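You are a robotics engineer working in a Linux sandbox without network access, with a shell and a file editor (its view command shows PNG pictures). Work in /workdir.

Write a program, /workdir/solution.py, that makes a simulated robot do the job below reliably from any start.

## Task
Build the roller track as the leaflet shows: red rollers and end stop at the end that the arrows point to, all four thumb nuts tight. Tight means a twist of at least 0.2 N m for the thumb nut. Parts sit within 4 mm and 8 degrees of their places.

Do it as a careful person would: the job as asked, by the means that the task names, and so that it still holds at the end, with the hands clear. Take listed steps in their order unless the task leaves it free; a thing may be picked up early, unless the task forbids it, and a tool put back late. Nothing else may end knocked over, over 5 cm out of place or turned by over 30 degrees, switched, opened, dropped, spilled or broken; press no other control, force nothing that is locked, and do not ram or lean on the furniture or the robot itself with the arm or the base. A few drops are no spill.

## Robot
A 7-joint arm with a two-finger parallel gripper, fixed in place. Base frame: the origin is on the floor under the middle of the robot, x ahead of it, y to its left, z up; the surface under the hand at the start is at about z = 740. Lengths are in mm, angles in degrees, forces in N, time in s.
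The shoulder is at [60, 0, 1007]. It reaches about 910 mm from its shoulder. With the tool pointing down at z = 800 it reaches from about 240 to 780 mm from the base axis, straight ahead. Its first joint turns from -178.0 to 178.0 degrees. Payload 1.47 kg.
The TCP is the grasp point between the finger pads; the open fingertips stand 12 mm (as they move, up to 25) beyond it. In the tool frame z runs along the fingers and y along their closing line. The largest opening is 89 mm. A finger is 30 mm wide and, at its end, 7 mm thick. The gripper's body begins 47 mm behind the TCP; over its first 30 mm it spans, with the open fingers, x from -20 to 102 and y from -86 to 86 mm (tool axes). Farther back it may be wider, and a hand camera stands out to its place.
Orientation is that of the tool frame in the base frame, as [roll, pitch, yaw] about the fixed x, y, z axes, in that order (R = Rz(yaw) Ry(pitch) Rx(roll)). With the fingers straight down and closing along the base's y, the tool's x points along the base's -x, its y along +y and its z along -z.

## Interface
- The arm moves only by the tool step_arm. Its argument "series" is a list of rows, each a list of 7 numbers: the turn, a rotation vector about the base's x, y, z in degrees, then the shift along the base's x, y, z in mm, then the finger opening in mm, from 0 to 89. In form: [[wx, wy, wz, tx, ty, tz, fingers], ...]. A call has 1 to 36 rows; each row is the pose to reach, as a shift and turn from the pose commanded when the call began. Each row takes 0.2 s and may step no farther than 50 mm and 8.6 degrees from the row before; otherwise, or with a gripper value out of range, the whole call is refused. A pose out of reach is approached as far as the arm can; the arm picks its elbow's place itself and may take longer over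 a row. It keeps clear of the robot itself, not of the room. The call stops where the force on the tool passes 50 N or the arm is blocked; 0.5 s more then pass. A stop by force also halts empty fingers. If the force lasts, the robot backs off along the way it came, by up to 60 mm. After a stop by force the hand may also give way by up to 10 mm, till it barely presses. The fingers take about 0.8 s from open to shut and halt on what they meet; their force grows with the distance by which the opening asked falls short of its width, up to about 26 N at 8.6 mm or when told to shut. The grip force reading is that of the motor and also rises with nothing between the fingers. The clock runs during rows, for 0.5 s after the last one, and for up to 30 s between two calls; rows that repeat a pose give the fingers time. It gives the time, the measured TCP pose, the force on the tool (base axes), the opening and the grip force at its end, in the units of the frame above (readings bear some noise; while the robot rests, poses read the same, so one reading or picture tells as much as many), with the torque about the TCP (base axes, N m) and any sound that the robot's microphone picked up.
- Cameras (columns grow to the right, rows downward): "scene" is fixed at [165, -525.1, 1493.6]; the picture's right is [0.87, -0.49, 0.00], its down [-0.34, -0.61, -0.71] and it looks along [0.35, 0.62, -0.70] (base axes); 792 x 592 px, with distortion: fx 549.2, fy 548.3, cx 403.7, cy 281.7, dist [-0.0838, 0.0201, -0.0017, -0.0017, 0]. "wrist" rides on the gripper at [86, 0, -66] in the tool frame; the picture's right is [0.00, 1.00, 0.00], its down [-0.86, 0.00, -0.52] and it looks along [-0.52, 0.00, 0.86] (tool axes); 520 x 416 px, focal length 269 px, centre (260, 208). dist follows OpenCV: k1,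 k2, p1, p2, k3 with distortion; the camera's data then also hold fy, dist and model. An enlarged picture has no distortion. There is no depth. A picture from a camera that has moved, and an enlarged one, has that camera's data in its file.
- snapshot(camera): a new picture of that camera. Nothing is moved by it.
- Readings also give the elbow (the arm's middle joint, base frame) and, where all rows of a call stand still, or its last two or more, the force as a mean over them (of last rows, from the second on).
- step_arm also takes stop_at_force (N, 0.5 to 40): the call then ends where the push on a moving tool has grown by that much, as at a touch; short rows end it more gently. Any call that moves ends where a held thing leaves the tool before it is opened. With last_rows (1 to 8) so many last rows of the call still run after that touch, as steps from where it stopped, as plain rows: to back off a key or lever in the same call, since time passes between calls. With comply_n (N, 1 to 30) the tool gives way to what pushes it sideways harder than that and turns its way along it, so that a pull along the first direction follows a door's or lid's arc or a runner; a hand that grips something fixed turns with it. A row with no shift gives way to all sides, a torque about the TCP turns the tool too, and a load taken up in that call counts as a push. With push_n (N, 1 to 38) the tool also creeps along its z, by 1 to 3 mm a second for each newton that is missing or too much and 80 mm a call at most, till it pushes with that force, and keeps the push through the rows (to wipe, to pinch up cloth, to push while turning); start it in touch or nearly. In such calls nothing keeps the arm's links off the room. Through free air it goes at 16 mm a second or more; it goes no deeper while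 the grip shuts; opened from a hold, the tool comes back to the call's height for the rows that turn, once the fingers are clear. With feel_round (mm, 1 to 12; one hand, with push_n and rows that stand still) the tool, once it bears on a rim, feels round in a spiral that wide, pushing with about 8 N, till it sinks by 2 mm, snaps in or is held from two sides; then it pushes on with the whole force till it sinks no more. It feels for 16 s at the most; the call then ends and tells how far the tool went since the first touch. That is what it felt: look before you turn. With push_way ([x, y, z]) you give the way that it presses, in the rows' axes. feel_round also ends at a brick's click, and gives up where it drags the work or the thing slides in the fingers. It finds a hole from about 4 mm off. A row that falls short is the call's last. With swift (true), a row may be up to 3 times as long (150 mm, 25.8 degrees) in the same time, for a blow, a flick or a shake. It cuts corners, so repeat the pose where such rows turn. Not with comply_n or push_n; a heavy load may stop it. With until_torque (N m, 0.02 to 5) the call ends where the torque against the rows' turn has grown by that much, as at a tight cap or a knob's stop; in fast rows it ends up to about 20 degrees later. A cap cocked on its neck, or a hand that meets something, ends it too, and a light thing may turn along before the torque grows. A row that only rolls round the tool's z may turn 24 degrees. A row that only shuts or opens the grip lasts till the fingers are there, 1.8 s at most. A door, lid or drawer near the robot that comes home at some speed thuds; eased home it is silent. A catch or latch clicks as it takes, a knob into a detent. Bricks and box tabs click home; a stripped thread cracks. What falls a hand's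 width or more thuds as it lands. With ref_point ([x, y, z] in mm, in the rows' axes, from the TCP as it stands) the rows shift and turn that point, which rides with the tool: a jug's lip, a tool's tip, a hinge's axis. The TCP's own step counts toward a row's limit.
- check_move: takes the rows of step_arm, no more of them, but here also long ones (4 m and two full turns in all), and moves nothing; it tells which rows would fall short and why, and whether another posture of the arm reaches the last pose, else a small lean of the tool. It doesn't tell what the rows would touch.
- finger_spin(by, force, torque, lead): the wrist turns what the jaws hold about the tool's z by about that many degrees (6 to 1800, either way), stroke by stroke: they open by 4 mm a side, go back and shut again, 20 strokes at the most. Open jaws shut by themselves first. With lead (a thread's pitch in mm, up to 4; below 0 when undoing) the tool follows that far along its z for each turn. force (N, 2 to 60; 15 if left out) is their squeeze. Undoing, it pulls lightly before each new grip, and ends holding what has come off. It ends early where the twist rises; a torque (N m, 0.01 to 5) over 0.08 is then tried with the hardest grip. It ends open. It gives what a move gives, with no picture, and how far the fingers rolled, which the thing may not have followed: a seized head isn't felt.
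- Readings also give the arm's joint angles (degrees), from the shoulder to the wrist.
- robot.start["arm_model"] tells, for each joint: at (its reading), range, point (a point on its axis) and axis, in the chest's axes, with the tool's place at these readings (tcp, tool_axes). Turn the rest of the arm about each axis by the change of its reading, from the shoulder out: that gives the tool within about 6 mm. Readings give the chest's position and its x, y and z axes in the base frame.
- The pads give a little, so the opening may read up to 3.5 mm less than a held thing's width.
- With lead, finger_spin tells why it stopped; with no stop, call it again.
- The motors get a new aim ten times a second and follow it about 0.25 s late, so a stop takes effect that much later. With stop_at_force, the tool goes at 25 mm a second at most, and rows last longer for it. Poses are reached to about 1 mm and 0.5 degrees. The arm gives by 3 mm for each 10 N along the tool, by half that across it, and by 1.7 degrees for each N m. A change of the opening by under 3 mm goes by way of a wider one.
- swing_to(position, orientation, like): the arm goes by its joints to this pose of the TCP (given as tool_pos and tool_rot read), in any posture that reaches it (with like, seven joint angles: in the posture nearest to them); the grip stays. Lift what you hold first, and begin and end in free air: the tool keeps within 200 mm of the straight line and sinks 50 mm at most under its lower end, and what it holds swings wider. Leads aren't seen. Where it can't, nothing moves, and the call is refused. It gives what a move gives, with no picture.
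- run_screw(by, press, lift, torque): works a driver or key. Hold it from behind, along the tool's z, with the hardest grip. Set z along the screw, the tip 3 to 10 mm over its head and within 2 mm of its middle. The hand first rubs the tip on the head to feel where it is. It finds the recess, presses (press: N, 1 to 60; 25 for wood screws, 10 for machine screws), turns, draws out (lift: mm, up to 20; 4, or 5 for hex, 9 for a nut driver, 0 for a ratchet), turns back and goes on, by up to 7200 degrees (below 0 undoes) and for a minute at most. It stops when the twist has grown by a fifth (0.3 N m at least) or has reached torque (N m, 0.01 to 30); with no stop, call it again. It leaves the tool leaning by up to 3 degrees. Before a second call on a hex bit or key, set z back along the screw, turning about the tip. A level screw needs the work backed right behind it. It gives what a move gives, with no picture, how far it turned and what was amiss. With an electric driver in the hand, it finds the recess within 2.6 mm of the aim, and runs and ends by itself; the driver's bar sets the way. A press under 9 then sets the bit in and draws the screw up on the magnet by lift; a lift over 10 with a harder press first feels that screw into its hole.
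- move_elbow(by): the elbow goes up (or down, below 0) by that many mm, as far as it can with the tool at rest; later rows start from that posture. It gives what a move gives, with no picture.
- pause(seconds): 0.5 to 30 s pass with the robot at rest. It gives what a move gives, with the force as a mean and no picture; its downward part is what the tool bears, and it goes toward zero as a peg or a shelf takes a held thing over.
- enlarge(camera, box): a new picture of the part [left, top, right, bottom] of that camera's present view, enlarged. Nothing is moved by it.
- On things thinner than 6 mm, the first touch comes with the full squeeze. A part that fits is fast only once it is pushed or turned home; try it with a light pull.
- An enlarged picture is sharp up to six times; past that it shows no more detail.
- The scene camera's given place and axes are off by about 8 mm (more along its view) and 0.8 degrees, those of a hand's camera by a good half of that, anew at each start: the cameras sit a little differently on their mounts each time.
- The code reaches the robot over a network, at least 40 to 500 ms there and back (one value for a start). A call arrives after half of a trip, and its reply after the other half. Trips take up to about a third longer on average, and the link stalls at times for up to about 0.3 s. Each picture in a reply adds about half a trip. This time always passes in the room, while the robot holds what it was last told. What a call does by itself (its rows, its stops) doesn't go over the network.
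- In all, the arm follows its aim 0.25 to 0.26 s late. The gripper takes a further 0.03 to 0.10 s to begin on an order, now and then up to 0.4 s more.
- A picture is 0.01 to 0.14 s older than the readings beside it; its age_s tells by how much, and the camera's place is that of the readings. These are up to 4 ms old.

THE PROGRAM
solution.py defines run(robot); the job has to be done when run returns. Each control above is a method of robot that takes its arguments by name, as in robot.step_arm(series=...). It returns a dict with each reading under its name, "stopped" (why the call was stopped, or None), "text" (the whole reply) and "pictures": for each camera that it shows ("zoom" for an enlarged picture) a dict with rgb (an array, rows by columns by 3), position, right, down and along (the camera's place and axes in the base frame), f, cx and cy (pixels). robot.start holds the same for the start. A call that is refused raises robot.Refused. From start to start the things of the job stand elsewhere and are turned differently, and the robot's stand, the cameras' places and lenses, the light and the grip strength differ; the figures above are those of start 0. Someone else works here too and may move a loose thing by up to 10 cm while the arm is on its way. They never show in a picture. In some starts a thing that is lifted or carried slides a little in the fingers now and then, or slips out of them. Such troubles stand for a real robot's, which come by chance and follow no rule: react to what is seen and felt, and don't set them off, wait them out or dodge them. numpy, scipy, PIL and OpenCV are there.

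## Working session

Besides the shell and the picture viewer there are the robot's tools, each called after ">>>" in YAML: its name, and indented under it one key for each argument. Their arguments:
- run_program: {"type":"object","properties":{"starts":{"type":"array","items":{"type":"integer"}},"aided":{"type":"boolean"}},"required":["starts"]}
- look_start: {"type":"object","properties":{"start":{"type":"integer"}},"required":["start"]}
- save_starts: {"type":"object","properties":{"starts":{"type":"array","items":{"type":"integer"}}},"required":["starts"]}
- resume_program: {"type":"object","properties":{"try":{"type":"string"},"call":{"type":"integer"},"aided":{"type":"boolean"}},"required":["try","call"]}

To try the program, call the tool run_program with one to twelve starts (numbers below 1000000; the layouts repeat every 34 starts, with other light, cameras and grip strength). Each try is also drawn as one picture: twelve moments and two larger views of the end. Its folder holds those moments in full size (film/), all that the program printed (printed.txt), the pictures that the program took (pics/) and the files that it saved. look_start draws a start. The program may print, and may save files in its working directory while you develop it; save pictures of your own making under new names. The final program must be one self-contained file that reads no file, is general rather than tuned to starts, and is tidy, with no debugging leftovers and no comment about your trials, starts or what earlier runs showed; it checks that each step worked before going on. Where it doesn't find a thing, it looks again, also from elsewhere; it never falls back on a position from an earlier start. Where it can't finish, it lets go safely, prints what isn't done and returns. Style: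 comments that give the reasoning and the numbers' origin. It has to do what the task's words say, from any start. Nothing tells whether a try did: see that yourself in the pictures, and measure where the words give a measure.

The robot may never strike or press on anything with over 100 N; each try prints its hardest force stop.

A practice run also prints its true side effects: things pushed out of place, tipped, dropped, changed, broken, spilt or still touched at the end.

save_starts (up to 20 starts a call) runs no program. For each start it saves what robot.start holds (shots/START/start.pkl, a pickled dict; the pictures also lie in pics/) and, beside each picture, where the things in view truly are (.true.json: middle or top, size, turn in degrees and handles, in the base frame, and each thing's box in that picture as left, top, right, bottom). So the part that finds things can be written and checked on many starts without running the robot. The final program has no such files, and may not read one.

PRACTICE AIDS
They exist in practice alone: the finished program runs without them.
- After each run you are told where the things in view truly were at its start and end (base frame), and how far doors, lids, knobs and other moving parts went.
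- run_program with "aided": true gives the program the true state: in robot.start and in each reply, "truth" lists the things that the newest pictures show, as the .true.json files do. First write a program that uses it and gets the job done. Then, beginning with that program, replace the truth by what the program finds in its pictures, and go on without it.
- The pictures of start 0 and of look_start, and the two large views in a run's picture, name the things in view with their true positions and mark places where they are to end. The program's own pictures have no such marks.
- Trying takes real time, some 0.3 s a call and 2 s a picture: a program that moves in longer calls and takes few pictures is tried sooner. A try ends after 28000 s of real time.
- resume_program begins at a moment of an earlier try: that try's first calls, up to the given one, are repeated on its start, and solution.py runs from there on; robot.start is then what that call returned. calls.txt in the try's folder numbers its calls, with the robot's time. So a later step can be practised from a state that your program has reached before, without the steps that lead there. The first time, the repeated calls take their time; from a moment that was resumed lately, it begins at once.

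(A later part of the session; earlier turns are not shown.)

```bash
cd /workdir && cat src/p6_right.py
```

```text
# Where a part can be pinched when it lies any way up: a box in its frame, and the axis across it.
ROLLER_PINCHES = [((-25, -11, -1), (25, 11, 1), 1), ((-36, -6, 4), (36, 6, 10), 0)]
PINCHES = {
    RAIL: [((-12, -9, 0), (12, 9, 30), 1), ((-12, -9, 0), (12, 9, 30), 2)],
    BAR: [((-30, -9, 0), (30, 9, 16), 1), ((-30, -9, 0), (30, 9, 16), 2)],
    STOP: [((-28, -12, 3), (28, 12, 17), 1), ((-28, -10, 0), (28, 10, 20), 2)],
    BRIDGE: [((-30, -14, 40), (30, 14, 50), 1), ((-30, -14, 40), (30, 14, 50), 2),
             ((38, -14, 0), (56, 14, 40), 0), ((38, -14, 0), (56, 14, 40), 1)],
    NUT: [((-13, -1, 6), (13, 1, 16), 0), ((-8, -8, 0), (8, 8, 16), 2)],
    SENSOR: [((-12, -1, 10), (12, 1, 30), 0)],
    PLAIN: ROLLER_PINCHES,
    BRAKE: ROLLER_PINCHES,
}
# Height of the centre of mass, from the parts' volumes.
BALANCE = {RAIL: 14.3, BAR: 8.2, STOP: 10, BRIDGE: 31, NUT: 9.7, SENSOR: 17.5, PLAIN: 0, BRAKE: 0}
# Leaning farther than this, the finger links and the wrist come down on the table.
MOST_LEAN = 53
ROLLS = np.arange(-180, 180, 3)
UPWARD = np.c_[np.zeros(len(ROLLS)), np.sin(np.radians(ROLLS)), np.cos(np.radians(ROLLS))]
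SIDEWAYS = np.cross(UPWARD, (1, 0, 0))

# A way to hold a part and set it down: the tool in the part's frame, the width between the pads,
# and the part's roll about its x when it is let go.
Pinch = collections.namedtuple("Pinch", "cost grasp width roll")


def topples(shape):
    """For each roll at which a part may be let go, the roll at which it comes to rest."""
    heights = -((shape.hull - (0, 0, BALANCE[shape])) @ UPWARD.T).min(0)
    index = np.arange(len(ROLLS))
    step = np.argmin([np.roll(heights, 1), heights - 1e-6, np.roll(heights, -1)], 0) - 1
    downhill = (index + step) % len(index)
    for _ in ROLLS:
        index = downhill[index]
    return ROLLS[index]


def slanted_pinches():
    """Pinches that stand a rail up from its side.

    The rail tips at 32 degrees from upright, and a hand square to it can only bring it to 37. So
    the hand starts from a slant the other way: one pad on the edge of the rail's foot, the other's
    tip on its teeth, a few mm over the table. Friction holds that, at 22 to 26 degrees to the face.
    """
    kinds = ((15, 5.5, 27), (15, 3.5, 30), (18, 4.5, 24))  # slant, height of the tip, roll at release
    for (rank, (angle, height, roll)), up, yaw, offset in itertools.product(enumerate(kinds), (-1, 1), (0, 180), (0, -12, 12, -24, 24)):
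        slant = frame(turn=(up * (90 + angle), 0, 0))
        tip, edge = np.array([offset, up * (height - 9), 30]), np.array([offset, 9 * up, 0])
        width = up * (tip - edge) @ slant[:3, 1]
        grasp = frame(tip) @ slant @ frame((0, -up * width / 2, -fingertip(width)), (0, 0, yaw))
        yield Pinch(abs(offset) / 12 + rank / 3, grasp, round(width), up * roll)


@functools.lru_cache(maxsize=None)
def pinches(shape):
    """The cost is low where the part ends nearly upright, has little way to fall, and is held well."""
    rest = ROLLS if shape in ROLLERS else topples(shape)
    fall = np.abs((ROLLS - rest + 180) % 360 - 180)
    # The roll at release is taken to be uncertain by 4 degrees.
    outcome = ndimage.gaussian_filter1d(np.abs(rest) + fall / 2, 4 / 3, mode="wrap") * (shape not in ROLLERS)
    floor = (shape.hull @ UPWARD.T).min(0)
    ways = list(slanted_pinches()) if shape is RAIL else []
    for (low, high, axis), side, angle in itertools.product(PINCHES[shape], (-1, 1), range(0, 360, 10)):
        middle, width = np.add(low, high) / 2, high[axis] - low[axis]
        face = grid(*[[middle[i]] if i == axis else np.arange(low[i], high[i] + 1) for i in range(3)])
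        across, other = side * np.eye(3)[axis], np.eye(3)[axis - 1]
        jaws = frame(middle)
        jaws[:3, :3] = np.c_[np.cross(across, other), across, other]
        jaws = jaws @ frame(turn=(0, angle, 0))
        sideways, _, deep = apply(inv(jaws), face).T
        corners = np.vstack([grid(*zip(*block)) for block in hand(width + 3).blocks])
        lean = np.degrees(np.arccos((-UPWARD @ jaws[:3, 2]).clip(-1, 1)))
        # With one pad on top, drawing the hand back may roll a well-covered part on by 15 degrees.
        onward = 5 * np.sign(SIDEWAYS @ jaws[:3, 2]).astype(int) * (np.abs(UPWARD @ across) > 0.6)
        for bite, offset in itertools.product((5, 7, 9, 11, 14), range(-20, 21, 4)):
            tip = deep.min() + bite
            pressed = (np.abs(sideways - offset) < 14.5) & (deep <= tip)
            if pressed.sum() < 12:
                continue
            depth, spread = tip - deep[pressed].min(), np.sqrt(face[pressed].var(0).sum())
            grasp = jaws @ frame((offset, 0, tip - fingertip(width)))
            clear = (apply(grasp, corners) @ UPWARD.T).min(0) - floor
            ends = (np.arange(len(ROLLS)) + onward * (depth >= 8 and shape is not RAIL)) % len(ROLLS)
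            costs = (outcome + outcome[ends]) / 14 + lean / 25 - clear.clip(max=3) / 3
            costs[(clear < -1.5) | (lean > MOST_LEAN)] = np.inf
            if depth >= 4 and np.isfinite(costs.min()):
                lever = np.linalg.norm(face[pressed].mean(0) - (0, 0, BALANCE[shape]))
                hold = min(depth, 9) / 3 + min(spread, 5) / 2 - lever / 20
                ways.append(Pinch(costs.min() - hold, grasp, width, ROLLS[costs.argmin()]))
    return ways


def drawn_back(tool):
    """Where the hand goes first when it has let go: with one finger under the part, level and back."""
    back = tool[:3, 2] * (-1, -1, 0)
    return frame(12 * back / np.linalg.norm(back)) @ tool if abs(tool[2, 1]) > 0.5 else tool


def cells_under(points):
    index = ((points - CELLS[0, 0])[..., :2] / CELL).round().astype(int)
    return tuple(np.moveaxis(index.clip(0, np.array(CELLS.shape[:2]) - 1), -1, 0))


class Righting(Bench):
    """Plans how to take a part that lies awkwardly, and where to set it down, nearer to upright."""

    def reaches(self, tool, stretch):
        """Whether the arm gets there with its wrist, a ball of 60 mm about the sixth joint, in free air."""
        joints = self.arm.kinematics.posture(tool, stretch)
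        if joints is None:
            return False
        wrist = self.arm.kinematics.forward(joints)[2][5:6]
        distances = [shape.distance(apply(inv(pose), wrist))[0] for shape, pose in self.things() + self.fixtures]
        return min(distances + [wrist[0, 2] - TABLE]) > 75

    def plan_pinch(self, part, least):
        """Pinches that leave the fingers at least so much room, best first: (spin, pinch, opening)."""
        shape, options = part.shape, []
        axis = np.eye(3)[0 if shape in ROLLERS else 2]
        for angle in range(0, 360, 15) if shape in ROLLERS + ROUND else (0, 180):
            spin = frame(turn=axis * angle)
            up = (part.pose @ spin)[2, :3]
            for pinch in pinches(shape):
                lean = np.degrees(np.arccos(np.clip(-up @ pinch.grasp[:3, 2], -1, 1)))
                if lean < MOST_LEAN:
                    options.append((pinch.cost + lean / 25 + self.tried[shape, pinch.width, abs(pinch.roll)], spin, pinch))
        for cost, spin, pinch in sorted(options, key=lambda option: option[0]):
            tool = part.pose @ spin @ pinch.grasp
            shut = hand(pinch.width + 4)
            over_table = apply(tool, shut.hull)[:, 2].min() - self.base[2, 3]
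            if over_table < 0.7 or clearance(shut, tool, BASE, self.base, 1) < 0.7 or self.spurned(tool):
                continue
            way_in = [tool @ frame((0, 0, -back)) for back in (0, 15, 30)]
            # The gap left between the fingers and the part counts as room, too.
            for opening in (pinch.width + spare for spare in (10, 6, 4, 3) if spare >= 2 * least):
                if (clearance(hand(opening), pinch.grasp, shape, np.eye(4), 2) > 0.9
                        and all(self.room(pose, opening, but=part, enough=4, ground=False) > least for pose in way_in)):
                    if self.reaches(tool, 36) and self.reaches(raised(way_in[-1], 30), 36):
                        log("pinch", cost, pinch.width, opening, "roll", pinch.roll, "->", topples(shape)[ROLLS == pinch.roll], "lean", 180 - tilt_of(tool), pinch.grasp[:3, 3])  #dbg
                        yield spin, pinch, opening
                    break

    def landscape(self, but):
        """How high things stand in each cell, and which cells are well inside the table's edge."""
        heights, known = np.zeros(self.bare.shape), np.zeros(self.bare.shape, np.uint8)
        for shape, pose in self.things() + self.fixtures:
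            for piece in shape.pieces:
                points = apply(pose, piece)
                outline = cv2.convexHull(np.int32(cells_under(points)[::-1]).T)
                patch = cv2.fillConvexPoly(np.zeros_like(known), outline, 1)
                known |= patch
                if pose is not but.pose:
                    heights = np.maximum(heights, patch * (points[:, 2].max() - TABLE))
        # Known things hide a strip of the table. Anything else that is not table counts as 60 mm high.
        explained = ndimage.binary_closing(self.bare | ndimage.binary_dilation(known, iterations=4))
        table = self.over_table(CELLS.reshape(-1, 3), -15).reshape(self.bare.shape)
        heights[table & ~explained] = 60
        return heights, table

    def open_spot(self, part, pinch):
        """The tool's pose to set a part down in the open: on the table, or a long one on the base's plate."""
        shape, opening = part.shape, pinch.width + 3
        lying = frame(turn=(pinch.roll, 0, 0))
        lying = raised(lying, -apply(lying, shape.hull)[:, 2].min())
        body = np.unique((apply(lying, shape.hull) / 8).round() * (8, 8, 0), axis=0)
        palm = apply(lying @ pinch.grasp, hand(opening).hull)[::3]
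        heights, table = self.landscape(part)
        tall, options = ndimage.maximum_filter(heights, 3), []
        for level in (0, PLATE_TOP) if shape in (RAIL, BAR) else (0,):
            spare = CELL * ndimage.distance_transform_edt(table & (heights < level + 2))
            even = ndimage.binary_erosion(table & (np.abs(heights - level) < 2), iterations=5)
            middles = CELLS[::2, ::2][even[::2, ::2]] + (0, 0, level)
            for yaw in yaw_of(self.base) + np.arange(0, 360, 15):
                turn = flat(0, 0, 0, yaw)
                under = cells_under(middles[:, None] + apply(turn, body))
                margins = spare[under].min(1)
                fits = (margins >= 15) & ((heights[under] > level - 2).mean(1) > 0.8)
                spots, margins = middles[fits], margins[fits]
                clear = (tall[cells_under(spots[:, None] + apply(turn, palm))] < level + (palm[:, 2] - 6).clip(2)).all(1)
                reach = np.linalg.norm(spots[:, :2], axis=1)
                # Parts are easiest to take at about 520 mm from the robot's axis, with the fingers
                # pointing away from it; and they need room to topple or roll.
                outward = spots[:, :2] @ (turn @ lying @ pinch.grasp)[:2, 2] / reach
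                costs = np.abs(reach - 520) / 80 - 2 * outward - margins.clip(max=60) / 12
                # Where a part has been laid before, it did not come right.
                for old in self.laid[shape]:
                    costs += 2 * (np.linalg.norm(spots - old[:3, 3], axis=1) < 60) * (old[:3, 0] @ turn[:3, 0] > 0.9)
                options += [(cost, flat(*spot, yaw)) for cost, spot in zip(costs[clear], spots[clear])]
        for _, place in sorted(options, key=lambda option: option[0])[:400]:
            tool = place @ lying @ pinch.grasp
            if (self.reaches(tool, 45) and self.reaches(raised(tool, 90), 45)
                    and self.room(raised(tool, 8), opening, but=part, enough=6) >= 6
                    and all(self.room(pose, opening, but=part, enough=3, ground=False) >= 3 for pose in (tool, drawn_back(tool)))):
                log("spot", place[:3, 3], yaw_of(place), "lean", 180 - tilt_of(tool), len(options))  #dbg
                self.laid[shape].append(place)
                return tool
        return None

    def plan_drag(self, part):
        """Where to press on a part's top, and the shift that takes it best clear of its neighbours."""
        points = apply(part.pose, part.shape.hull)
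        middle = apply(part.pose, (part.shape.low + part.shape.high) / 2)
        central = np.linalg.norm((points - middle)[:, :2], axis=1) < 30
        if not central.any():
            return None
        heights, table = self.landscape(part)
        spare = CELL * ndimage.distance_transform_edt(table & (heights < points[:, 2].min() - TABLE + 4))
        options = []
        for yaw, by in itertools.product(range(0, 360, 30), (12, 24)):
            shift = by * flat(0, 0, 0, yaw)[:3, 0]
            margins = spare[cells_under(points + shift)]
            options.append((min(margins[central].min(), 25) + 10 * (margins > 0).mean() - by / 24, shift))
        shift = max(options, key=lambda option: option[0])[1]
        for yaw in (0, 180, 90, 270):
            tool = flat(*middle[:2], points[central, 2].max() + fingertip(0), yaw_of(part.pose) + yaw) @ DOWN
            if all(self.reaches(pose, 36) and self.room(pose, 0, but=part, enough=2) > 1 for pose in (tool, frame(shift) @ tool)):
                return tool, shift
        return None
```

```bash
cd /workdir && sed -n 1,270p src/p7_job.py
```

```text
# For each part: the width between the pads, how high over its origin the fingertips go, and how far
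# over its seat it first meets its stud, peg or notch.
WIDTH = {RAIL: 18, BAR: 18, PLAIN: 22, BRAKE: 22, NUT: 26, STOP: 24, BRIDGE: 28, SENSOR: 24}
TIP = {RAIL: 9, BAR: 4.5, PLAIN: -4.5, BRAKE: -4.5, NUT: 4, STOP: 3.5, BRIDGE: 36, SENSOR: 14}
ENTRY = {RAIL: 55, BAR: 25, PLAIN: 12, BRAKE: 12, NUT: 9, STOP: 11, BRIDGE: 11, SENSOR: 10}
STROKE, THREAD_PITCH = 140, 1.25
PLAY = 0.6  # of a stud in its hole, to each side
STEPS = ((RAIL,), ROLLERS, (BAR,), (NUT,), (BRIDGE,), (SENSOR,), (STOP,))


def grasps(shape):
    """Tool poses in the part's frame with their costs: upright and in the middle is best."""
    offsets = (0, -12, 12, -25, 25) if shape in (RAIL, BAR) else (0,) if shape in ROUND else (0, -10, 10)
    yaws = range(0, 360, 15) if shape in ROUND else (0, 180)
    rolls = (0, *range(-40, 0, 5), *range(5, 41, 5)) if shape in ROLLERS else (0,)
    pitches = (0,) if shape is NUT else (0, -4, 4, -8, 8, -14, 14, -20, 20)
    for offset, yaw, roll, pitch in itertools.product(offsets, yaws, rolls, pitches):
        tip = TIP[shape] + 12 * abs(np.sin(np.radians(pitch))) * (shape not in ROLLERS) + abs(roll) / 30
        lean = flat(offset, 0, 0, yaw) @ frame(turn=(roll, 0, 0)) @ frame((0, 0, tip), (0, pitch, 0))
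        yield abs(offset) / 4 + abs(roll) / 3 + abs(pitch), lean @ DOWN @ frame((0, 0, -fingertip(WIDTH[shape])))


def in_hand(shape, pose):
    """A part's pose in the tool's frame, with the turn that a round part doesn't show taken out."""
    axes = pose[:3, :3].copy()
    if shape in ROLLERS:
        axes[:, 1] = np.cross((0, 0, -1), axes[:, 0])
        axes[:, 2] = np.cross(axes[:, 0], axes[:, 1])
    elif shape in ROUND:
        axes[:, 1] = np.cross(axes[:, 2], (1, 0, 0))
        axes[:, 0] = np.cross(axes[:, 1], axes[:, 2])
    pose = pose.copy()
    pose[1, 3] = 0
    pose[:3, :3] = axes / np.linalg.norm(axes, axis=0)
    return pose


class Job(Righting):
    def seatings(self, held, seat, but=None):
        """The seat, turned in each way that the part fits it and the hand can bring it; roomiest first."""
        ways = []
        for yaw in range(0, 360, 15) if held.shape in ROUND else (0, 180):
            turned = seat @ flat(0, 0, 0, yaw)
            tool = self.base @ turned @ inv(held.pose)
            if all(self.arm.kinematics.posture(raised(tool, up), 34) is not None for up in (0, ENTRY[held.shape] + 6)):
                room = self.room(tool, WIDTH[held.shape] + 5, but=but, enough=3)
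                # A nut starts with the wrist wound back, so that one stroke takes it onto the thread.
                wanted = -STROKE if held.shape is NUT else self.arm.twist(self.arm.aim)
                if room > 0.5:
                    ways.append((abs(self.arm.twist(tool) - wanted) / 200 - room, turned))
        return [turned for _, turned in sorted(ways, key=lambda way: way[0])]

    def plan_grasp(self, part, seat):
        """The cheapest grasp that is in reach and clear of the neighbours, here and at the seat."""
        shape, best = part.shape, None
        turn = lambda grasp: abs(self.arm.twist(part.pose @ grasp) - self.arm.twist(self.arm.aim)) / 200
        for cost, grasp in sorted(((cost + turn(grasp), grasp) for cost, grasp in grasps(shape)), key=lambda g: g[0]):
            if best and cost >= best[0]:
                break
            tool = part.pose @ grasp
            if self.spurned(tool) or any(self.arm.kinematics.posture(raised(tool, up), 36) is None for up in (0, 30)):
                continue
            # The gap left between the fingers and the part counts as room, too.
            room, opening = max((min(spare / 2, self.room(tool, WIDTH[shape] + spare, but=part, enough=6) + 0.5), WIDTH[shape] + spare)
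                                for spare in (12, 8, 5))
            cost += 4 * (4 - min(room, 4))
            if room > 1 and (not best or cost < best[0]) and self.seatings(Part(shape, in_hand(shape, inv(grasp))), seat, part):
                best = cost, grasp, opening
        log("grasp", *((best[0], best[2], best[1][:3, 3], turn_of(best[1] @ DOWN)) if best else ("none",)))  #dbg
        return best and best[1:]

    def check(self, part, slack):
        """Measures a loose part anew from where the hand is."""
        views, others = self.look(), self.things(part)
        if judge(views, part.shape, part.pose, others)[2] < 0.25:
            return  # it lies hidden behind something, so only the fingers can tell
        # From near by a rail fits nearly as well a notch's width along, so a shift has to be clearly better.
        stayed, shifted = (self.settle(views, part.shape, part.pose, others, spans) for spans in (0, slack))
        gain = edge_score(views, part.shape, shifted, others) - edge_score(views, part.shape, stayed, others)
        pose = shifted if gain > 0.04 or gap(stayed, shifted)[0] < 4 else stayed
        edges, colour, seen = judge(views, part.shape, pose, others)
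        log("  gain", gain, gap(stayed, shifted))  #dbg
        log("check", part.shape.name, edges, colour, seen, "moved", (inv(part.pose) @ pose)[:3, 3], turn_of(inv(part.pose) @ pose), "err", error(part.shape, pose))  #dbg
        keep(views, [(part.shape, pose)])  #dbg
        # The part was here a moment ago, so good edges may make up for poor colour, and the reverse.
        if not (convincing(part.shape, edges, colour) or edges + 0.3 * colour > 0.68) or gap(pose, part.pose)[0] > 7:
            self.loose.remove(part)
            raise Trouble(f"the {part.shape.name} is not where it was")
        part.pose = pose

    def grip(self, part, grasp, opening, width, back):
        """Comes in along the tool, with a last look from so many mm short, and shuts the fingers."""
        arm = self.arm
        arm.opening = opening
        self.failed.append(part.pose @ grasp)
        if not arm.move(part.pose @ grasp @ frame((0, 0, -back)), 20, stop_at_force=6):
            raise Trouble(f"stopped over the {part.shape.name}")
        self.check(part, 0.3)
        self.loose.remove(part)
        # Picture and arm are each good to about 1 mm, so a narrow opening may land on the part's edge.
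        for aside in (0, 1.2, -1.2):
            if arm.move(part.pose @ grasp @ frame((0, aside, 0)), 5, stop_at_force=6):
                break
            log("met", aside, (inv(part.pose @ grasp) @ arm.pose)[:3, 3])  #dbg
            arm.move(arm.aim @ frame((0, 0, -8)))
        else:
            raise Trouble("the fingers met something")
        arm.fingers(0)
        self.held, self.width, self.origin = Part(part.shape, inv(arm.pose) @ part.pose), width, arm.aim
        if not self.holding():
            self.held = None
            raise Trouble(f"missed the {part.shape.name}")
        self.failed.pop()

    def holding(self):
        # The pads give, so the opening reads up to 3.5 mm under the width.
        return -4.5 < self.arm.width - self.width < 2

    def lift(self):
        if not self.arm.move(raised(self.arm.aim, 16), 8):
            raise Trouble("stopped on the way up")

    def pick(self, part, seat):
        """Takes hold of an upright part so that it can be seated; tells whether there is such a grasp."""
        shape, plan = part.shape, self.plan_grasp(part, seat)
        if plan:
            self.travel(part.pose @ plan[0])
            self.check(part, 1.0)
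            plan = self.plan_grasp(part, seat)
        if plan:
            self.grip(part, *plan, WIDTH[shape], shape.high[2] - TIP[shape] + 6)
            self.held.pose = in_hand(shape, self.held.pose)
        return bool(plan)

    def lay_out(self, part, least):
        """Sets an awkward part down in the open, nearer to upright; tells whether there is a way to."""
        shape, homeless = part.shape, collections.Counter()
        for spin, pinch, opening in self.plan_pinch(part, least):
            # Many pinches differ by a hair; two of a kind show whether there is a spot for that kind.
            kind = shape, pinch.width, abs(pinch.roll)
            if homeless[kind] < 2:
                goal = self.open_spot(part, pinch)
                if goal is not None:
                    break
                homeless[kind] += 1
            if homeless.total() > 20:
                return False
        else:
            return False
        self.tried[kind] += 1
        part.pose = part.pose @ spin
        self.travel(part.pose @ pinch.grasp @ frame((0, 0, -30)))
        self.grip(part, pinch.grasp, opening, pinch.width, 30)
        self.lift()
        self.travel(goal)
        self.set_down(goal)
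        self.find_again(shape, (goal @ inv(pinch.grasp))[:3, 3])
        return True

    def drag(self, part):
        """Draws a hemmed-in part clear with the shut fingertips; tells whether they can get on its top."""
        arm, plan = self.arm, self.plan_drag(part)
        if not plan:
            return False
        tool, shift = plan
        self.travel(tool)
        self.loose.remove(part)
        arm.opening = 0
        if arm.move(raised(tool, 6), 15, stop_at_force=5) and not arm.move(raised(tool, -5), 1, stop_at_force=3):
            arm.rows([np.r_[0, 0, 0, shift] * share for share in np.linspace(-0.5, 1, 16).clip(0)], push_n=8)
        log("drag", shift, arm.reading["force"])  #dbg
        self.stand_clear()
        self.find_again(part.shape, part.pose[:3, 3] + shift)
        return True

    def find_again(self, shape, spot):
        pose = self.examine(shape, spot)
        if pose is None:
            raise Trouble(f"the {shape.name} is not where it was left")
        self.loose.append(Part(shape, pose))

    def set_down(self, tool):
        """Lowers the held part till it bears, lets go, and draws back."""
        arm = self.arm
        if arm.move(raised(tool, 8), 15, stop_at_force=4):
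            arm.move(raised(tool, -6), 1, stop_at_force=3)
        log("set down", arm.pose[2, 3] - tool[2, 3], arm.width)  #dbg
        self.held = None
        # Where one finger is under the part, the hand rises by as much as opening lowers that finger.
        # It then draws back level, so that the upper pad rolls the part on over its edge.
        arm.opening = arm.width + 3.5
        arm.rows([(0, 0, 0, 0, 0, 1.5 * abs(arm.aim[2, 1]))])
        arm.move(drawn_back(arm.aim), 2)
        arm.move(arm.aim @ frame((0, 0, -30)), 6)
        self.stand_clear()

    def stand_clear(self):
        arm = self.arm
        arm.move(raised(arm.aim, max(0, TABLE + 110 - self.lowest(arm.aim))), 15)
        arm.fingers(89)

    def measure(self, slack):
        """Measures the held part and the track in one picture, so that the camera's errors cancel."""
        views, held = self.look(), self.held
        tool, shape = views[0].tool, held.shape
        pose = tool @ held.pose
        if not self.holding():
            raise Trouble(f"the {shape.name} has slipped out")
        # One picture can't tell a small part's shift along the line of sight. It can only have slid
        # downward, while a long one may also have swung about the pads.
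        long = shape not in ROUND
        freedom = (1.5, 0.5, 1, 0.3 * (shape not in ROLLERS), 2, 0.7) if long else (0.4, 0.5, 0.3, 0, 0, 0)
        starts = [pose] + [search(views, shape, pose, (x * long, 0, z, 0, pitch * long, 0), step=1)
                           for x, z, pitch in ((4, 3, 2), (12, 10, 8))[:1 + slack]]
        fits = [refine(views, shape, start, freedom, reaches=(1.5, 1, 0.7, 0.5)) for start in starts]
        scores = [edge_score(views, shape, fit) - 0.05 * (i > 0) for i, fit in enumerate(fits)]
        pose = fits[int(np.argmax(scores))]
        base = self.fit_track(views, [(shape, pose)])
        track = edge_score(views, self.track(), base, [(shape, pose)])
        log("measure", judge(views, shape, pose), "slid", (inv(tool @ held.pose) @ pose)[:3, 3], turn_of(inv(tool @ held.pose) @ pose), "base", track, (inv(self.base) @ base)[:3, 3], turn_of(inv(self.base) @ base)[2], "err", error(shape, pose))  #dbg
        keep(views, [(shape, pose)] + [(s, base @ p) for s, p in self.track()])  #dbg
        if track < 0.4:
            raise Trouble("the track is not where it was")
        held.pose = inv(tool) @ pose
        return base

    def offer(self, seat, aside):
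        """Brings the held part just over its seat; returns the tool's pose for it seated."""
        arm, held = self.arm, self.held
        seat = next(iter(self.seatings(held, seat)), None)
        if seat is None:
            raise Trouble(f"the {held.shape.name} can't be seated as it is held")
        self.travel(self.base @ seat @ inv(held.pose))
        for slack in (1, 0, 0, 0):
            base = self.measure(slack)
            self.base = flat(*base[:2, 3], self.base[2, 3], yaw_of(base))
            seated = base @ seat @ frame((aside, 0, 0)) @ inv(held.pose)
            hover = raised(seated, ENTRY[held.shape] + 4)
            distance, angle = gap(arm.aim, hover)
            if not arm.move(hover, 10, stop_at_force=5):
                raise Trouble("met something over the seat")
            if distance < 1.5 and angle < 0.6:
                break
        return seat, seated

    def lower(self, seated, entry):
        """Lowers the part till it bears; tells how far over its seat it stopped."""
        depths = np.r_[2:11:2, np.arange(15, entry, 5), np.arange(max(12, entry), entry + 9, 2)]
        self.arm.rows([(0, 0, 0, 0, 0, -depth) for depth in depths], stop_at_force=5)
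        short = self.arm.pose[2, 3] - seated[2, 3]
        log("lower", short, self.arm.reading["force"], self.arm.reading["moment"], (inv(seated) @ self.arm.pose)[:3, 3])  #dbg
        return short

    def sweep(self):
        """The range of the wrist's roll, about its present one, in which the hand clears everything."""
        arm, ends = self.arm, []
        now = arm.twist(arm.aim)
        for way in (-1, 1):
            end = now
            while way * end < STROKE - 5 and self.room(arm.aim @ flat(0, 0, 0, end + 10 * way - now), 34, enough=5) >= 5:
                end += 10 * way
            ends.append(end)
        return ends

    def start_thread(self):
        """Turns the nut onto its stud under a light push, and tries it with a light pull."""
        arm = self.arm
        axis = flat(*(arm.aim @ self.held.pose)[:3, 3])
        by = np.clip(self.sweep()[1] - arm.twist(arm.aim), 0, 170)
        arm.move(raised(arm.aim, -0.8))
```

```bash
cd /workdir && sed -n 271,530p src/p7_job.py; cat dev/hooks.py
```

```text
        arm.move(axis @ flat(0, 0, -THREAD_PITCH * by / 360, -by) @ inv(axis) @ arm.aim, until_torque=0.2)
        level = arm.pose[2, 3]
        caught = not arm.move(raised(arm.aim, 8), 0.7, stop_at_force=4)
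        log("thread", by, caught, arm.pose[2, 3] - level)  #dbg
        return caught

    def tighten(self, seat):
        arm = self.arm
        stud = (self.base @ seat)[:2, 3]
        first, last = self.sweep()
        level = arm.aim[2, 3]
        bottom = self.base[2, 3] + BAR_TOP + TIP[NUT] + fingertip(WIDTH[NUT])

        def regrip(centred):
            if not centred:
                arm.fingers(34)
                arm.move(flat(*stud, max(level, bottom), yaw_of(arm.aim)) @ DOWN)
            arm.regrip(first - arm.twist(arm.aim), arm.aim[2, 3] - max(level, bottom), 34)
            if abs(arm.width - WIDTH[NUT]) > 3:
                raise Trouble("the nut is gone")

        turned = 0
        while turned < 3300:
            regrip(turned > 0)
            free = arm.roll(last - first, until_torque=0.15)
            turned += arm.twist(arm.aim) - first
            level -= THREAD_PITCH * (arm.twist(arm.aim) - first) / 360
            if not free:
                break
        log("run down", turned, first, last, level - bottom)  #dbg
        for wanted in (0.27, 0.27, 0.24, 0.24, 0.22, 0.22):
            regrip(False)
            arm.roll(min(90, last - first - 40), 5)
            log("held twist", arm.reading["moment"])  #dbg
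            arm.regrip(0, 0, 34)
            felt = not arm.roll(45, 1.5, until_torque=float(np.clip(wanted - arm.reading["moment"][2], 0.1, 0.5)))
            log("twist", wanted, felt, arm.reading["moment"], arm.reading["grasp_force"])  #dbg
            if felt:
                return
        raise Trouble("the nut is not tight")

    def insert(self, seat):
        """Seats the held part, or starts it on its thread; returns the seat as the part is turned in it."""
        arm, shape = self.arm, self.held.shape
        # Two pegs leave a window of about 1 mm along the part, so later goes aim a little to each side.
        for aside in (0, 0, 0.8, -0.8, 0, 0):
            turned, seated = self.offer(seat, aside)
            short = self.lower(seated, ENTRY[shape])
            if shape is SENSOR and short > 2.5 and self.holding():
                arm.feel_in()
                short = arm.pose[2, 3] - seated[2, 3]
                log("felt", short, (inv(seated) @ arm.pose)[:3, 3])  #dbg
            home = self.holding() and (self.start_thread() if shape is NUT else short < 2.5)
            if not self.holding():
                raise Trouble(f"the {shape.name} has slipped out")
            if home:
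                return turned
            if shape is not NUT:
                arm.move(raised(arm.aim, ENTRY[shape] + 5 - short), 8)
        raise Trouble(f"the {shape.name} does not go in")

    def studs_in_reach(self, shift, stretch):
        studs = apply(self.base, grid((-STUD_X, STUD_X), (-STUD_Y, STUD_Y), [BAR_TOP + 45])) + shift
        return all(self.arm.kinematics.posture(frame(stud) @ DOWN, stretch) is not None for stud in studs)

    def haul(self):
        """Draws the base nearer by the held rail, till each stud is under the upright hand."""
        arm = self.arm
        toward = arm.kinematics.shoulder[:2] - self.base[:2, 3]
        bearing = np.degrees(np.arctan2(toward[1], toward[0]))
        options = []
        # Nothing may end more than 50 mm from its place.
        for by, off in itertools.product(range(4, 41, 4), (0, -20, 20, -40, 40)):
            way = flat(0, 0, 0, bearing + off)[:3, 0]
            room = min(clearance(BASE, frame(by * way) @ self.base, part.shape, part.pose, 8) for part in self.loose)
            options.append((by - 3 * room + 100 * (not self.studs_in_reach(by * way, 42)) + abs(off) / 20, by, way))
        _, by, way = min(options, key=lambda option: option[0])
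        aim, start, gone = arm.aim, arm.pose[:3, 3], 0
        # The base slides at about 20 N, under which the arm gives by 12 mm; so the way gone is measured.
        # The play in the holes and the hand's tilt take up 2 mm of it.
        for _ in range(14):
            if gone > by - 1 or not arm.move(frame(min(by - gone, 6) * way) @ arm.aim, 2, stop_at_force=30):
                break
            gone = max(0, (arm.pose[:3, 3] - start) @ way - 2)
        arm.move(frame(gone * way) @ aim, 3)
        log("haul", by, way, gone, arm.pose[:3, 3] - start, arm.reading["force"])  #dbg
        self.base = frame(gone * way) @ self.base

    def put(self, seat, threaded):
        """Mounts the held part, lets go, and sees that it sits."""
        arm, shape = self.arm, self.held.shape
        if not threaded:
            self.lift()
            seat = self.insert(seat)
        # The bars' play on the studs would spread their pegs by up to 2.5 mm, more than the bridge and
        # the stop take. Pressed against the studs the same way, the two bars lie parallel.
        side = -np.sign(self.base[:2, 1] @ self.base[:2, 3])
        if shape is BAR:
            arm.move(frame(3.5 * side * self.base[:3, 1]) @ arm.aim, 3, stop_at_force=15)
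            log("shove", arm.reading["force"])  #dbg
        hauled = shape is RAIL and not self.studs_in_reach(0, 37)
        if hauled:
            self.haul()
        self.held = None
        if shape is NUT and not DEV.get("quick"):  #dbg
            self.tighten(seat)  #dbg
        elif shape is NUT:  #dbg
            seat = raised(seat, 6)  #dbg
        #fin if shape is NUT:
        #fin     self.tighten(seat)
        arm.fingers(WIDTH[shape] + (8 if shape in ROUND else 5))
        arm.move(raised(arm.aim, 45), 15)
        views, mine = self.look(), [(shape, self.base @ seat)]
        base = search(views, self.track(), self.base, (4, 4, 0, 0, 0, 1.5), mine) if hauled else self.base
        base = refine(views, self.track(), base, (2, 2, 0.5, 0, 0, 0.8), mine, reaches=(3, 2, 1.5, 1, 0.7))
        log("base crept", (inv(self.base) @ base)[:3, 3], yaw_of(inv(self.base) @ base), edge_score(views, self.track(), base, mine), error(BASE, base))  #dbg
        self.base = flat(*base[:2, 3], self.base[2, 3], yaw_of(base))
        part = self.sits(views, shape, seat)
        keep(views, [(shape, base @ seat)] + self.placed(base))  #dbg
        if not part:
            raise Trouble(f"the {shape.name} does not sit right")
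        if shape is BAR:
            log("bar", part.pose[:3, 3], yaw_of(part.pose), side)  #dbg
            part.pose = frame((0, side * PLAY, 0)) @ seat
        self.mounted.append(part)

    def seats(self, shape):
        """The free seats for a kind of part, in the base's frame, in the order to fill them."""
        # The far side goes first, while nothing hides it; but the base is hauled by the near rail.
        sides = sorted((-STUD_Y, STUD_Y), key=lambda y: np.linalg.norm(apply(self.base, (0, y, 0))[:2]),
                       reverse=self.studs_in_reach(0, 37))
        if shape in (RAIL, BAR):
            seats = [flat(0, y, PLATE_TOP if shape is RAIL else RAIL_TOP) for y in sides]
        elif shape in ROLLERS:
            seats = [flat((i - 3.5) * NOTCH_PITCH, 0, AXLE_HEIGHT, 90) for i in (range(6) if shape is PLAIN else (7, 6))]
        elif shape is NUT:
            seats = [flat(x, y, BAR_TOP) for y in sides for x in (-STUD_X, STUD_X)]
        elif shape is SENSOR:
            seats = [flat(*apply(part.pose, (0, 0, 40))) for part in self.mounted if part.shape is BRIDGE]
        else:
            way = 1 if shape is STOP else -1
            a, b = (apply(bar.pose, (way * np.sign(bar.pose[0, 0]) * PEG_X, 0, 0))[:2] for bar in self.mounted if bar.shape is BAR)
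            seats = [flat(*(a + b) / 2, BAR_TOP, np.degrees(np.arctan2(*(a - b)[::-1])))]
        return [seat for seat in seats if all(gap(seat, part.seat)[0] > 8 for part in self.mounted)]

    def due(self):
        """The kinds of part that the leaflet's first unfinished step still needs."""
        for step in STEPS:
            shapes = [shape for shape in step if sum(part.shape is shape for part in self.mounted) < COUNTS[shape]]
            if shapes:
                return shapes
        return []

    def on_track(self, part):
        return np.abs(apply(inv(self.base), part.pose[:3, 3])[:2] / BASE.high[:2]).max() < 1.1

    def awkward(self, part):
        """Whether a part has fallen: it leans, or lies on the track or on something else."""
        height = part.pose[2, 3] - self.base[2, 3] - RACK_HEIGHT * (part.shape in ROLLERS)
        return tilt_of(part.pose) > 3 or height > 6 or self.on_track(part)

    def mount(self, shapes):
        """Mounts one part of these kinds, or brings one nearer to it."""
        def rank(part):
            """What has fallen may lie on the rest, so it goes first, from the top down; then the nearest."""
            middle = apply(part.pose, (part.shape.low + part.shape.high) / 2)
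            return -middle[2] if self.awkward(part) else np.linalg.norm(middle[:2])

        parts = sorted((part for part in self.loose if part.shape in shapes), key=rank)
        if not parts:
            raise Trouble(f"no {shapes[0].name} is to be found")
        for part in parts:
            shape, place = part.shape, inv(self.base) @ part.pose
            log("=====", len(self.mounted), part.shape.name, DEV["n"], "tilt", tilt_of(part.pose), place[:3, 3]); save_state(self)  #dbg
            seats = self.seats(shape)
            under = [seat for seat in seats if np.linalg.norm((place - seat)[:2, 3]) < 3 and tilt_of(place) < 5]
            if under and shape not in (NUT, BAR) and abs(place[2, 3] - under[0][2, 3]) < 2 and (
                    shape is SENSOR or abs(place[:3, 0] @ under[0][:3, 0]) > 0.998):
                # It has fallen into its seat.
                self.loose.remove(part)
                self.mounted.append(Part(shape, place, under[0]))
                return
            if tilt_of(part.pose) < (3 if shape in ROUND else 25) and self.pick(part, (under + seats)[0]):
                return self.put((under + seats)[0], shape is NUT and bool(under) and self.start_thread())
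            if self.awkward(part) and (self.lay_out(part, 3) or self.lay_out(part, 1.5)):
                return
        if any(self.lay_out(part, least) for least in (3, 1.5) for part in parts):
            return
        # As a last resort, the part is dragged clear, or the fingers may brush a neighbour; they stop
        # at a few newtons. The two take turns.
        resorts = [self.drag, lambda part: self.lay_out(part, -1.5)]
        self.tried["resorts"] += 1
        if not any(resort(part) for resort in resorts[::1 if self.tried["resorts"] % 3 else -1] for part in parts):
            raise Trouble(f"the {shapes[0].name} can't be taken as it lies")

    def let_go(self):
        """Puts a held part back where it came from, or failing that straight down, and stands clear."""
        arm = self.arm
        goal = None
        if self.held and self.holding():
            try:
                self.travel(self.origin)
                goal = self.origin
            except Trouble:
                goal = raised(arm.aim, TABLE - self.lowest(arm.aim))
        if goal is not None and self.holding():
            self.set_down(goal)
        else:
            # Opening wide could sweep neighbours aside, so the hand backs out first.
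            self.held = None
            if not arm.opening:
                arm.fingers(min(89, arm.width + 4))
            if self.lowest(arm.aim) < TABLE + 70:
                arm.move(arm.aim @ frame((0, 0, -25)), 8)
            self.stand_clear()

    def recover(self):
        near = self.origin[:3, 3] if self.held and self.holding() else self.arm.pose[:3, 3]
        self.let_go()
        self.survey(near, self.due())
        self.inspect()

    def build(self):
        """Works through the leaflet; after any trouble it looks at everything anew."""
        goes, troubled = collections.Counter(), False
        while True:
            goes[len(self.mounted)] += 1
            try:
                if troubled:
                    self.recover()
                troubled = False
                strays = [part for part in self.loose if self.on_track(part)]
                if self.due():
                    self.mount(self.due())
                # Taking a fallen part off the track may have unseated others.
                if not self.due() or any(part not in self.loose for part in strays):
                    self.inspect()
                    if not self.due():
                        return
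            except (Trouble, self.robot.Refused) as trouble:
                log("TROUBLE", trouble, DEV["n"]); save_state(self)  #dbg
                goes[len(self.mounted)] += 1
                troubled, reason = True, str(trouble)
            if goes[len(self.mounted)] > 20:
                raise Trouble(reason if troubled else "a part does not come upright")


def run(robot):
    job = Job(robot)
    try:
        job.first_look()
        job.build()
        print("The roller track is built.")
    except (Trouble, robot.Refused) as trouble:
        with contextlib.suppress(Trouble, robot.Refused):
            job.let_go()
        left = {shape.name: count - sum(part.shape is shape for part in job.mounted) for shape, count in COUNTS.items()}
        print(f"Not finished: {trouble}. Not mounted:", ", ".join(f"{count} {name}" for name, count in left.items() if count))
# ---- development hooks
import pickle, time, os
np.set_printoptions(precision=2, suppress=True, linewidth=250)
DEV = dict(file=None, truth=[], n=0, pics=0, t=0, kept=0)
def _fmt(a):
    if isinstance(a, (float, np.floating)): return '%.2f' % a
    if isinstance(a, tuple): return '(' + ' '.join(map(_fmt, a)) + ')'
    return str(a)
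def log(*a):
    s = ' '.join(map(_fmt, a))
    if DEV['file'] is None: print(s)
    else: DEV['file'].write(s + '\n'); DEV['file'].flush()
def error(shape, pose):
    name = {'red roller': 'brake roller'}.get(shape.name, shape.name)
    c = apply(pose, (shape.low + shape.high) / 2)
    ts = [t for t in DEV['truth'] if t['name'] == name]
    if not ts: return np.full(4, np.nan)
    t = min(ts, key=lambda t: np.linalg.norm(c - t['centre']))
    return np.r_[c - t['centre'], (yaw_of(pose) - t['yaw'] + 45) % 90 - 45, t['tilt']].round(1)
def draw(v, things, zoom=1.5):
    im = cv2.resize(v.rgb.clip(0, 255).astype('u1'), None, fx=zoom, fy=zoom, interpolation=cv2.INTER_CUBIC)
    for i, (sh, pose) in enumerate(things):
        t = Trace(v, sh, pose, things[:i] + things[i + 1:])
        if len(t.points):
            for q in v.project(apply(pose, t.points)): cv2.circle(im, tuple(np.int32(((q + .5) * zoom - .5) * 8)), 5, (255, 0, 255) if i == 0 else (0, 255, 0), -1, cv2.LINE_AA, 3)
    return im
def keep(views, things, n=1):
    if DEV['file'] is None: return
    if n == 1: im = draw(views[-1], things)
    else:
        ims = [cv2.resize(draw(v, things), (390, 312), interpolation=cv2.INTER_AREA) for v in views[:4]]
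        ims += [ims[0] * 0] * (4 - len(ims)); im = np.vstack([np.hstack(ims[:2]), np.hstack(ims[2:])])
    cv2.putText(im, str(DEV['n']), (5, 20), 0, .6, (255, 0, 0), 2)
    cv2.imwrite('fit/%04d.jpg' % DEV['n'], im[..., ::-1])
PLAINKEYS = ('t','tool_pos','tool_rot','force','mean force','moment','grip_width','grasp_force','joint angles','elbow','chest position','chest axes',"joints allow a turn about the tool's z of")
class Recorder:
    def __init__(s, robot):
        s.r = robot; s.start = robot.start; s.Refused = robot.Refused
        DEV['file'] = open('dev.log', 'w'); DEV['truth'] = robot.start.get('truth', []); os.makedirs('fit', exist_ok=True)
        s.f = open('calls.pkl', 'wb'); pickle.dump(('start', {}, robot.start), s.f)
    def __getattr__(s, name):
        def call(**k):
            if DEV['n'] > DEV.get('cap', 1e9): raise RuntimeError('call cap')
            r = getattr(s.r, name)(**k); DEV['n'] += 1
            pickle.dump((name, k, r), s.f); s.f.flush()
            if r.get('truth'): DEV['truth'] = r['truth']
            if 'tool_pos' in r:
                extra = [l[:28] if l.startswith('stopped in row') and 'as much as was asked' in l else l for l in r['text'].split('\n') if l.split(':')[0] not in PLAINKEYS and not l.startswith('truth')]
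                last = np.round(k['series'][-1], 1).tolist() if 'series' in k else ''
                log('   #%d' % DEV['n'], name[:5], last, 't', r['t'], r['tool_pos'], r['tool_rot'], 'F', r['force'], 'g', r['grip_width'], r['grasp_force'], *extra)
            return r
        return call
SHAPES = [BASE, RAIL, BAR, NUT, PLAIN, BRAKE, SENSOR, STOP, BRIDGE, LEAFLET, SPOOLS, ARROWS, RACK, STUDS]
class _P(pickle.Pickler):
    def persistent_id(s, o):
        if isinstance(o, Shape): return o.name
        if isinstance(o, Recorder): return 'robot'
        if isinstance(o, type) and globals().get(o.__name__) is o and o.__module__ == __name__: return 'class ' + o.__name__
def save_state(job, extra=None):
    if DEV.get('nosave'): return
    try:
        with open(('state_%04d.pkl' if extra is None else 'state_x%04d.pkl') % DEV['n'], 'wb') as f: _P(f).dump((job.__dict__, extra))
    except Exception as e: log('no state saved', e)
def load_state(path, robot):
    class U(pickle.Unpickler):
        def persistent_load(s, pid): return robot if pid == 'robot' else globals()[pid[6:]] if pid.startswith('class ') else [x for x in SHAPES if x.name == pid][0]
    d, extra = U(open(path, 'rb')).load(); job = Job.__new__(Job); job.__dict__.update(dict(failed=[], tried=collections.Counter(), laid=collections.defaultdict(list))); job.__dict__.update(d)
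    DEV['n'] = int(path[-8:-4])
    return job, extra
def calls(folder):
    out = []
    with open(folder + '/calls.pkl', 'rb') as f:
        while True:
            try: out.append(pickle.load(f))
            except Exception: return out
```

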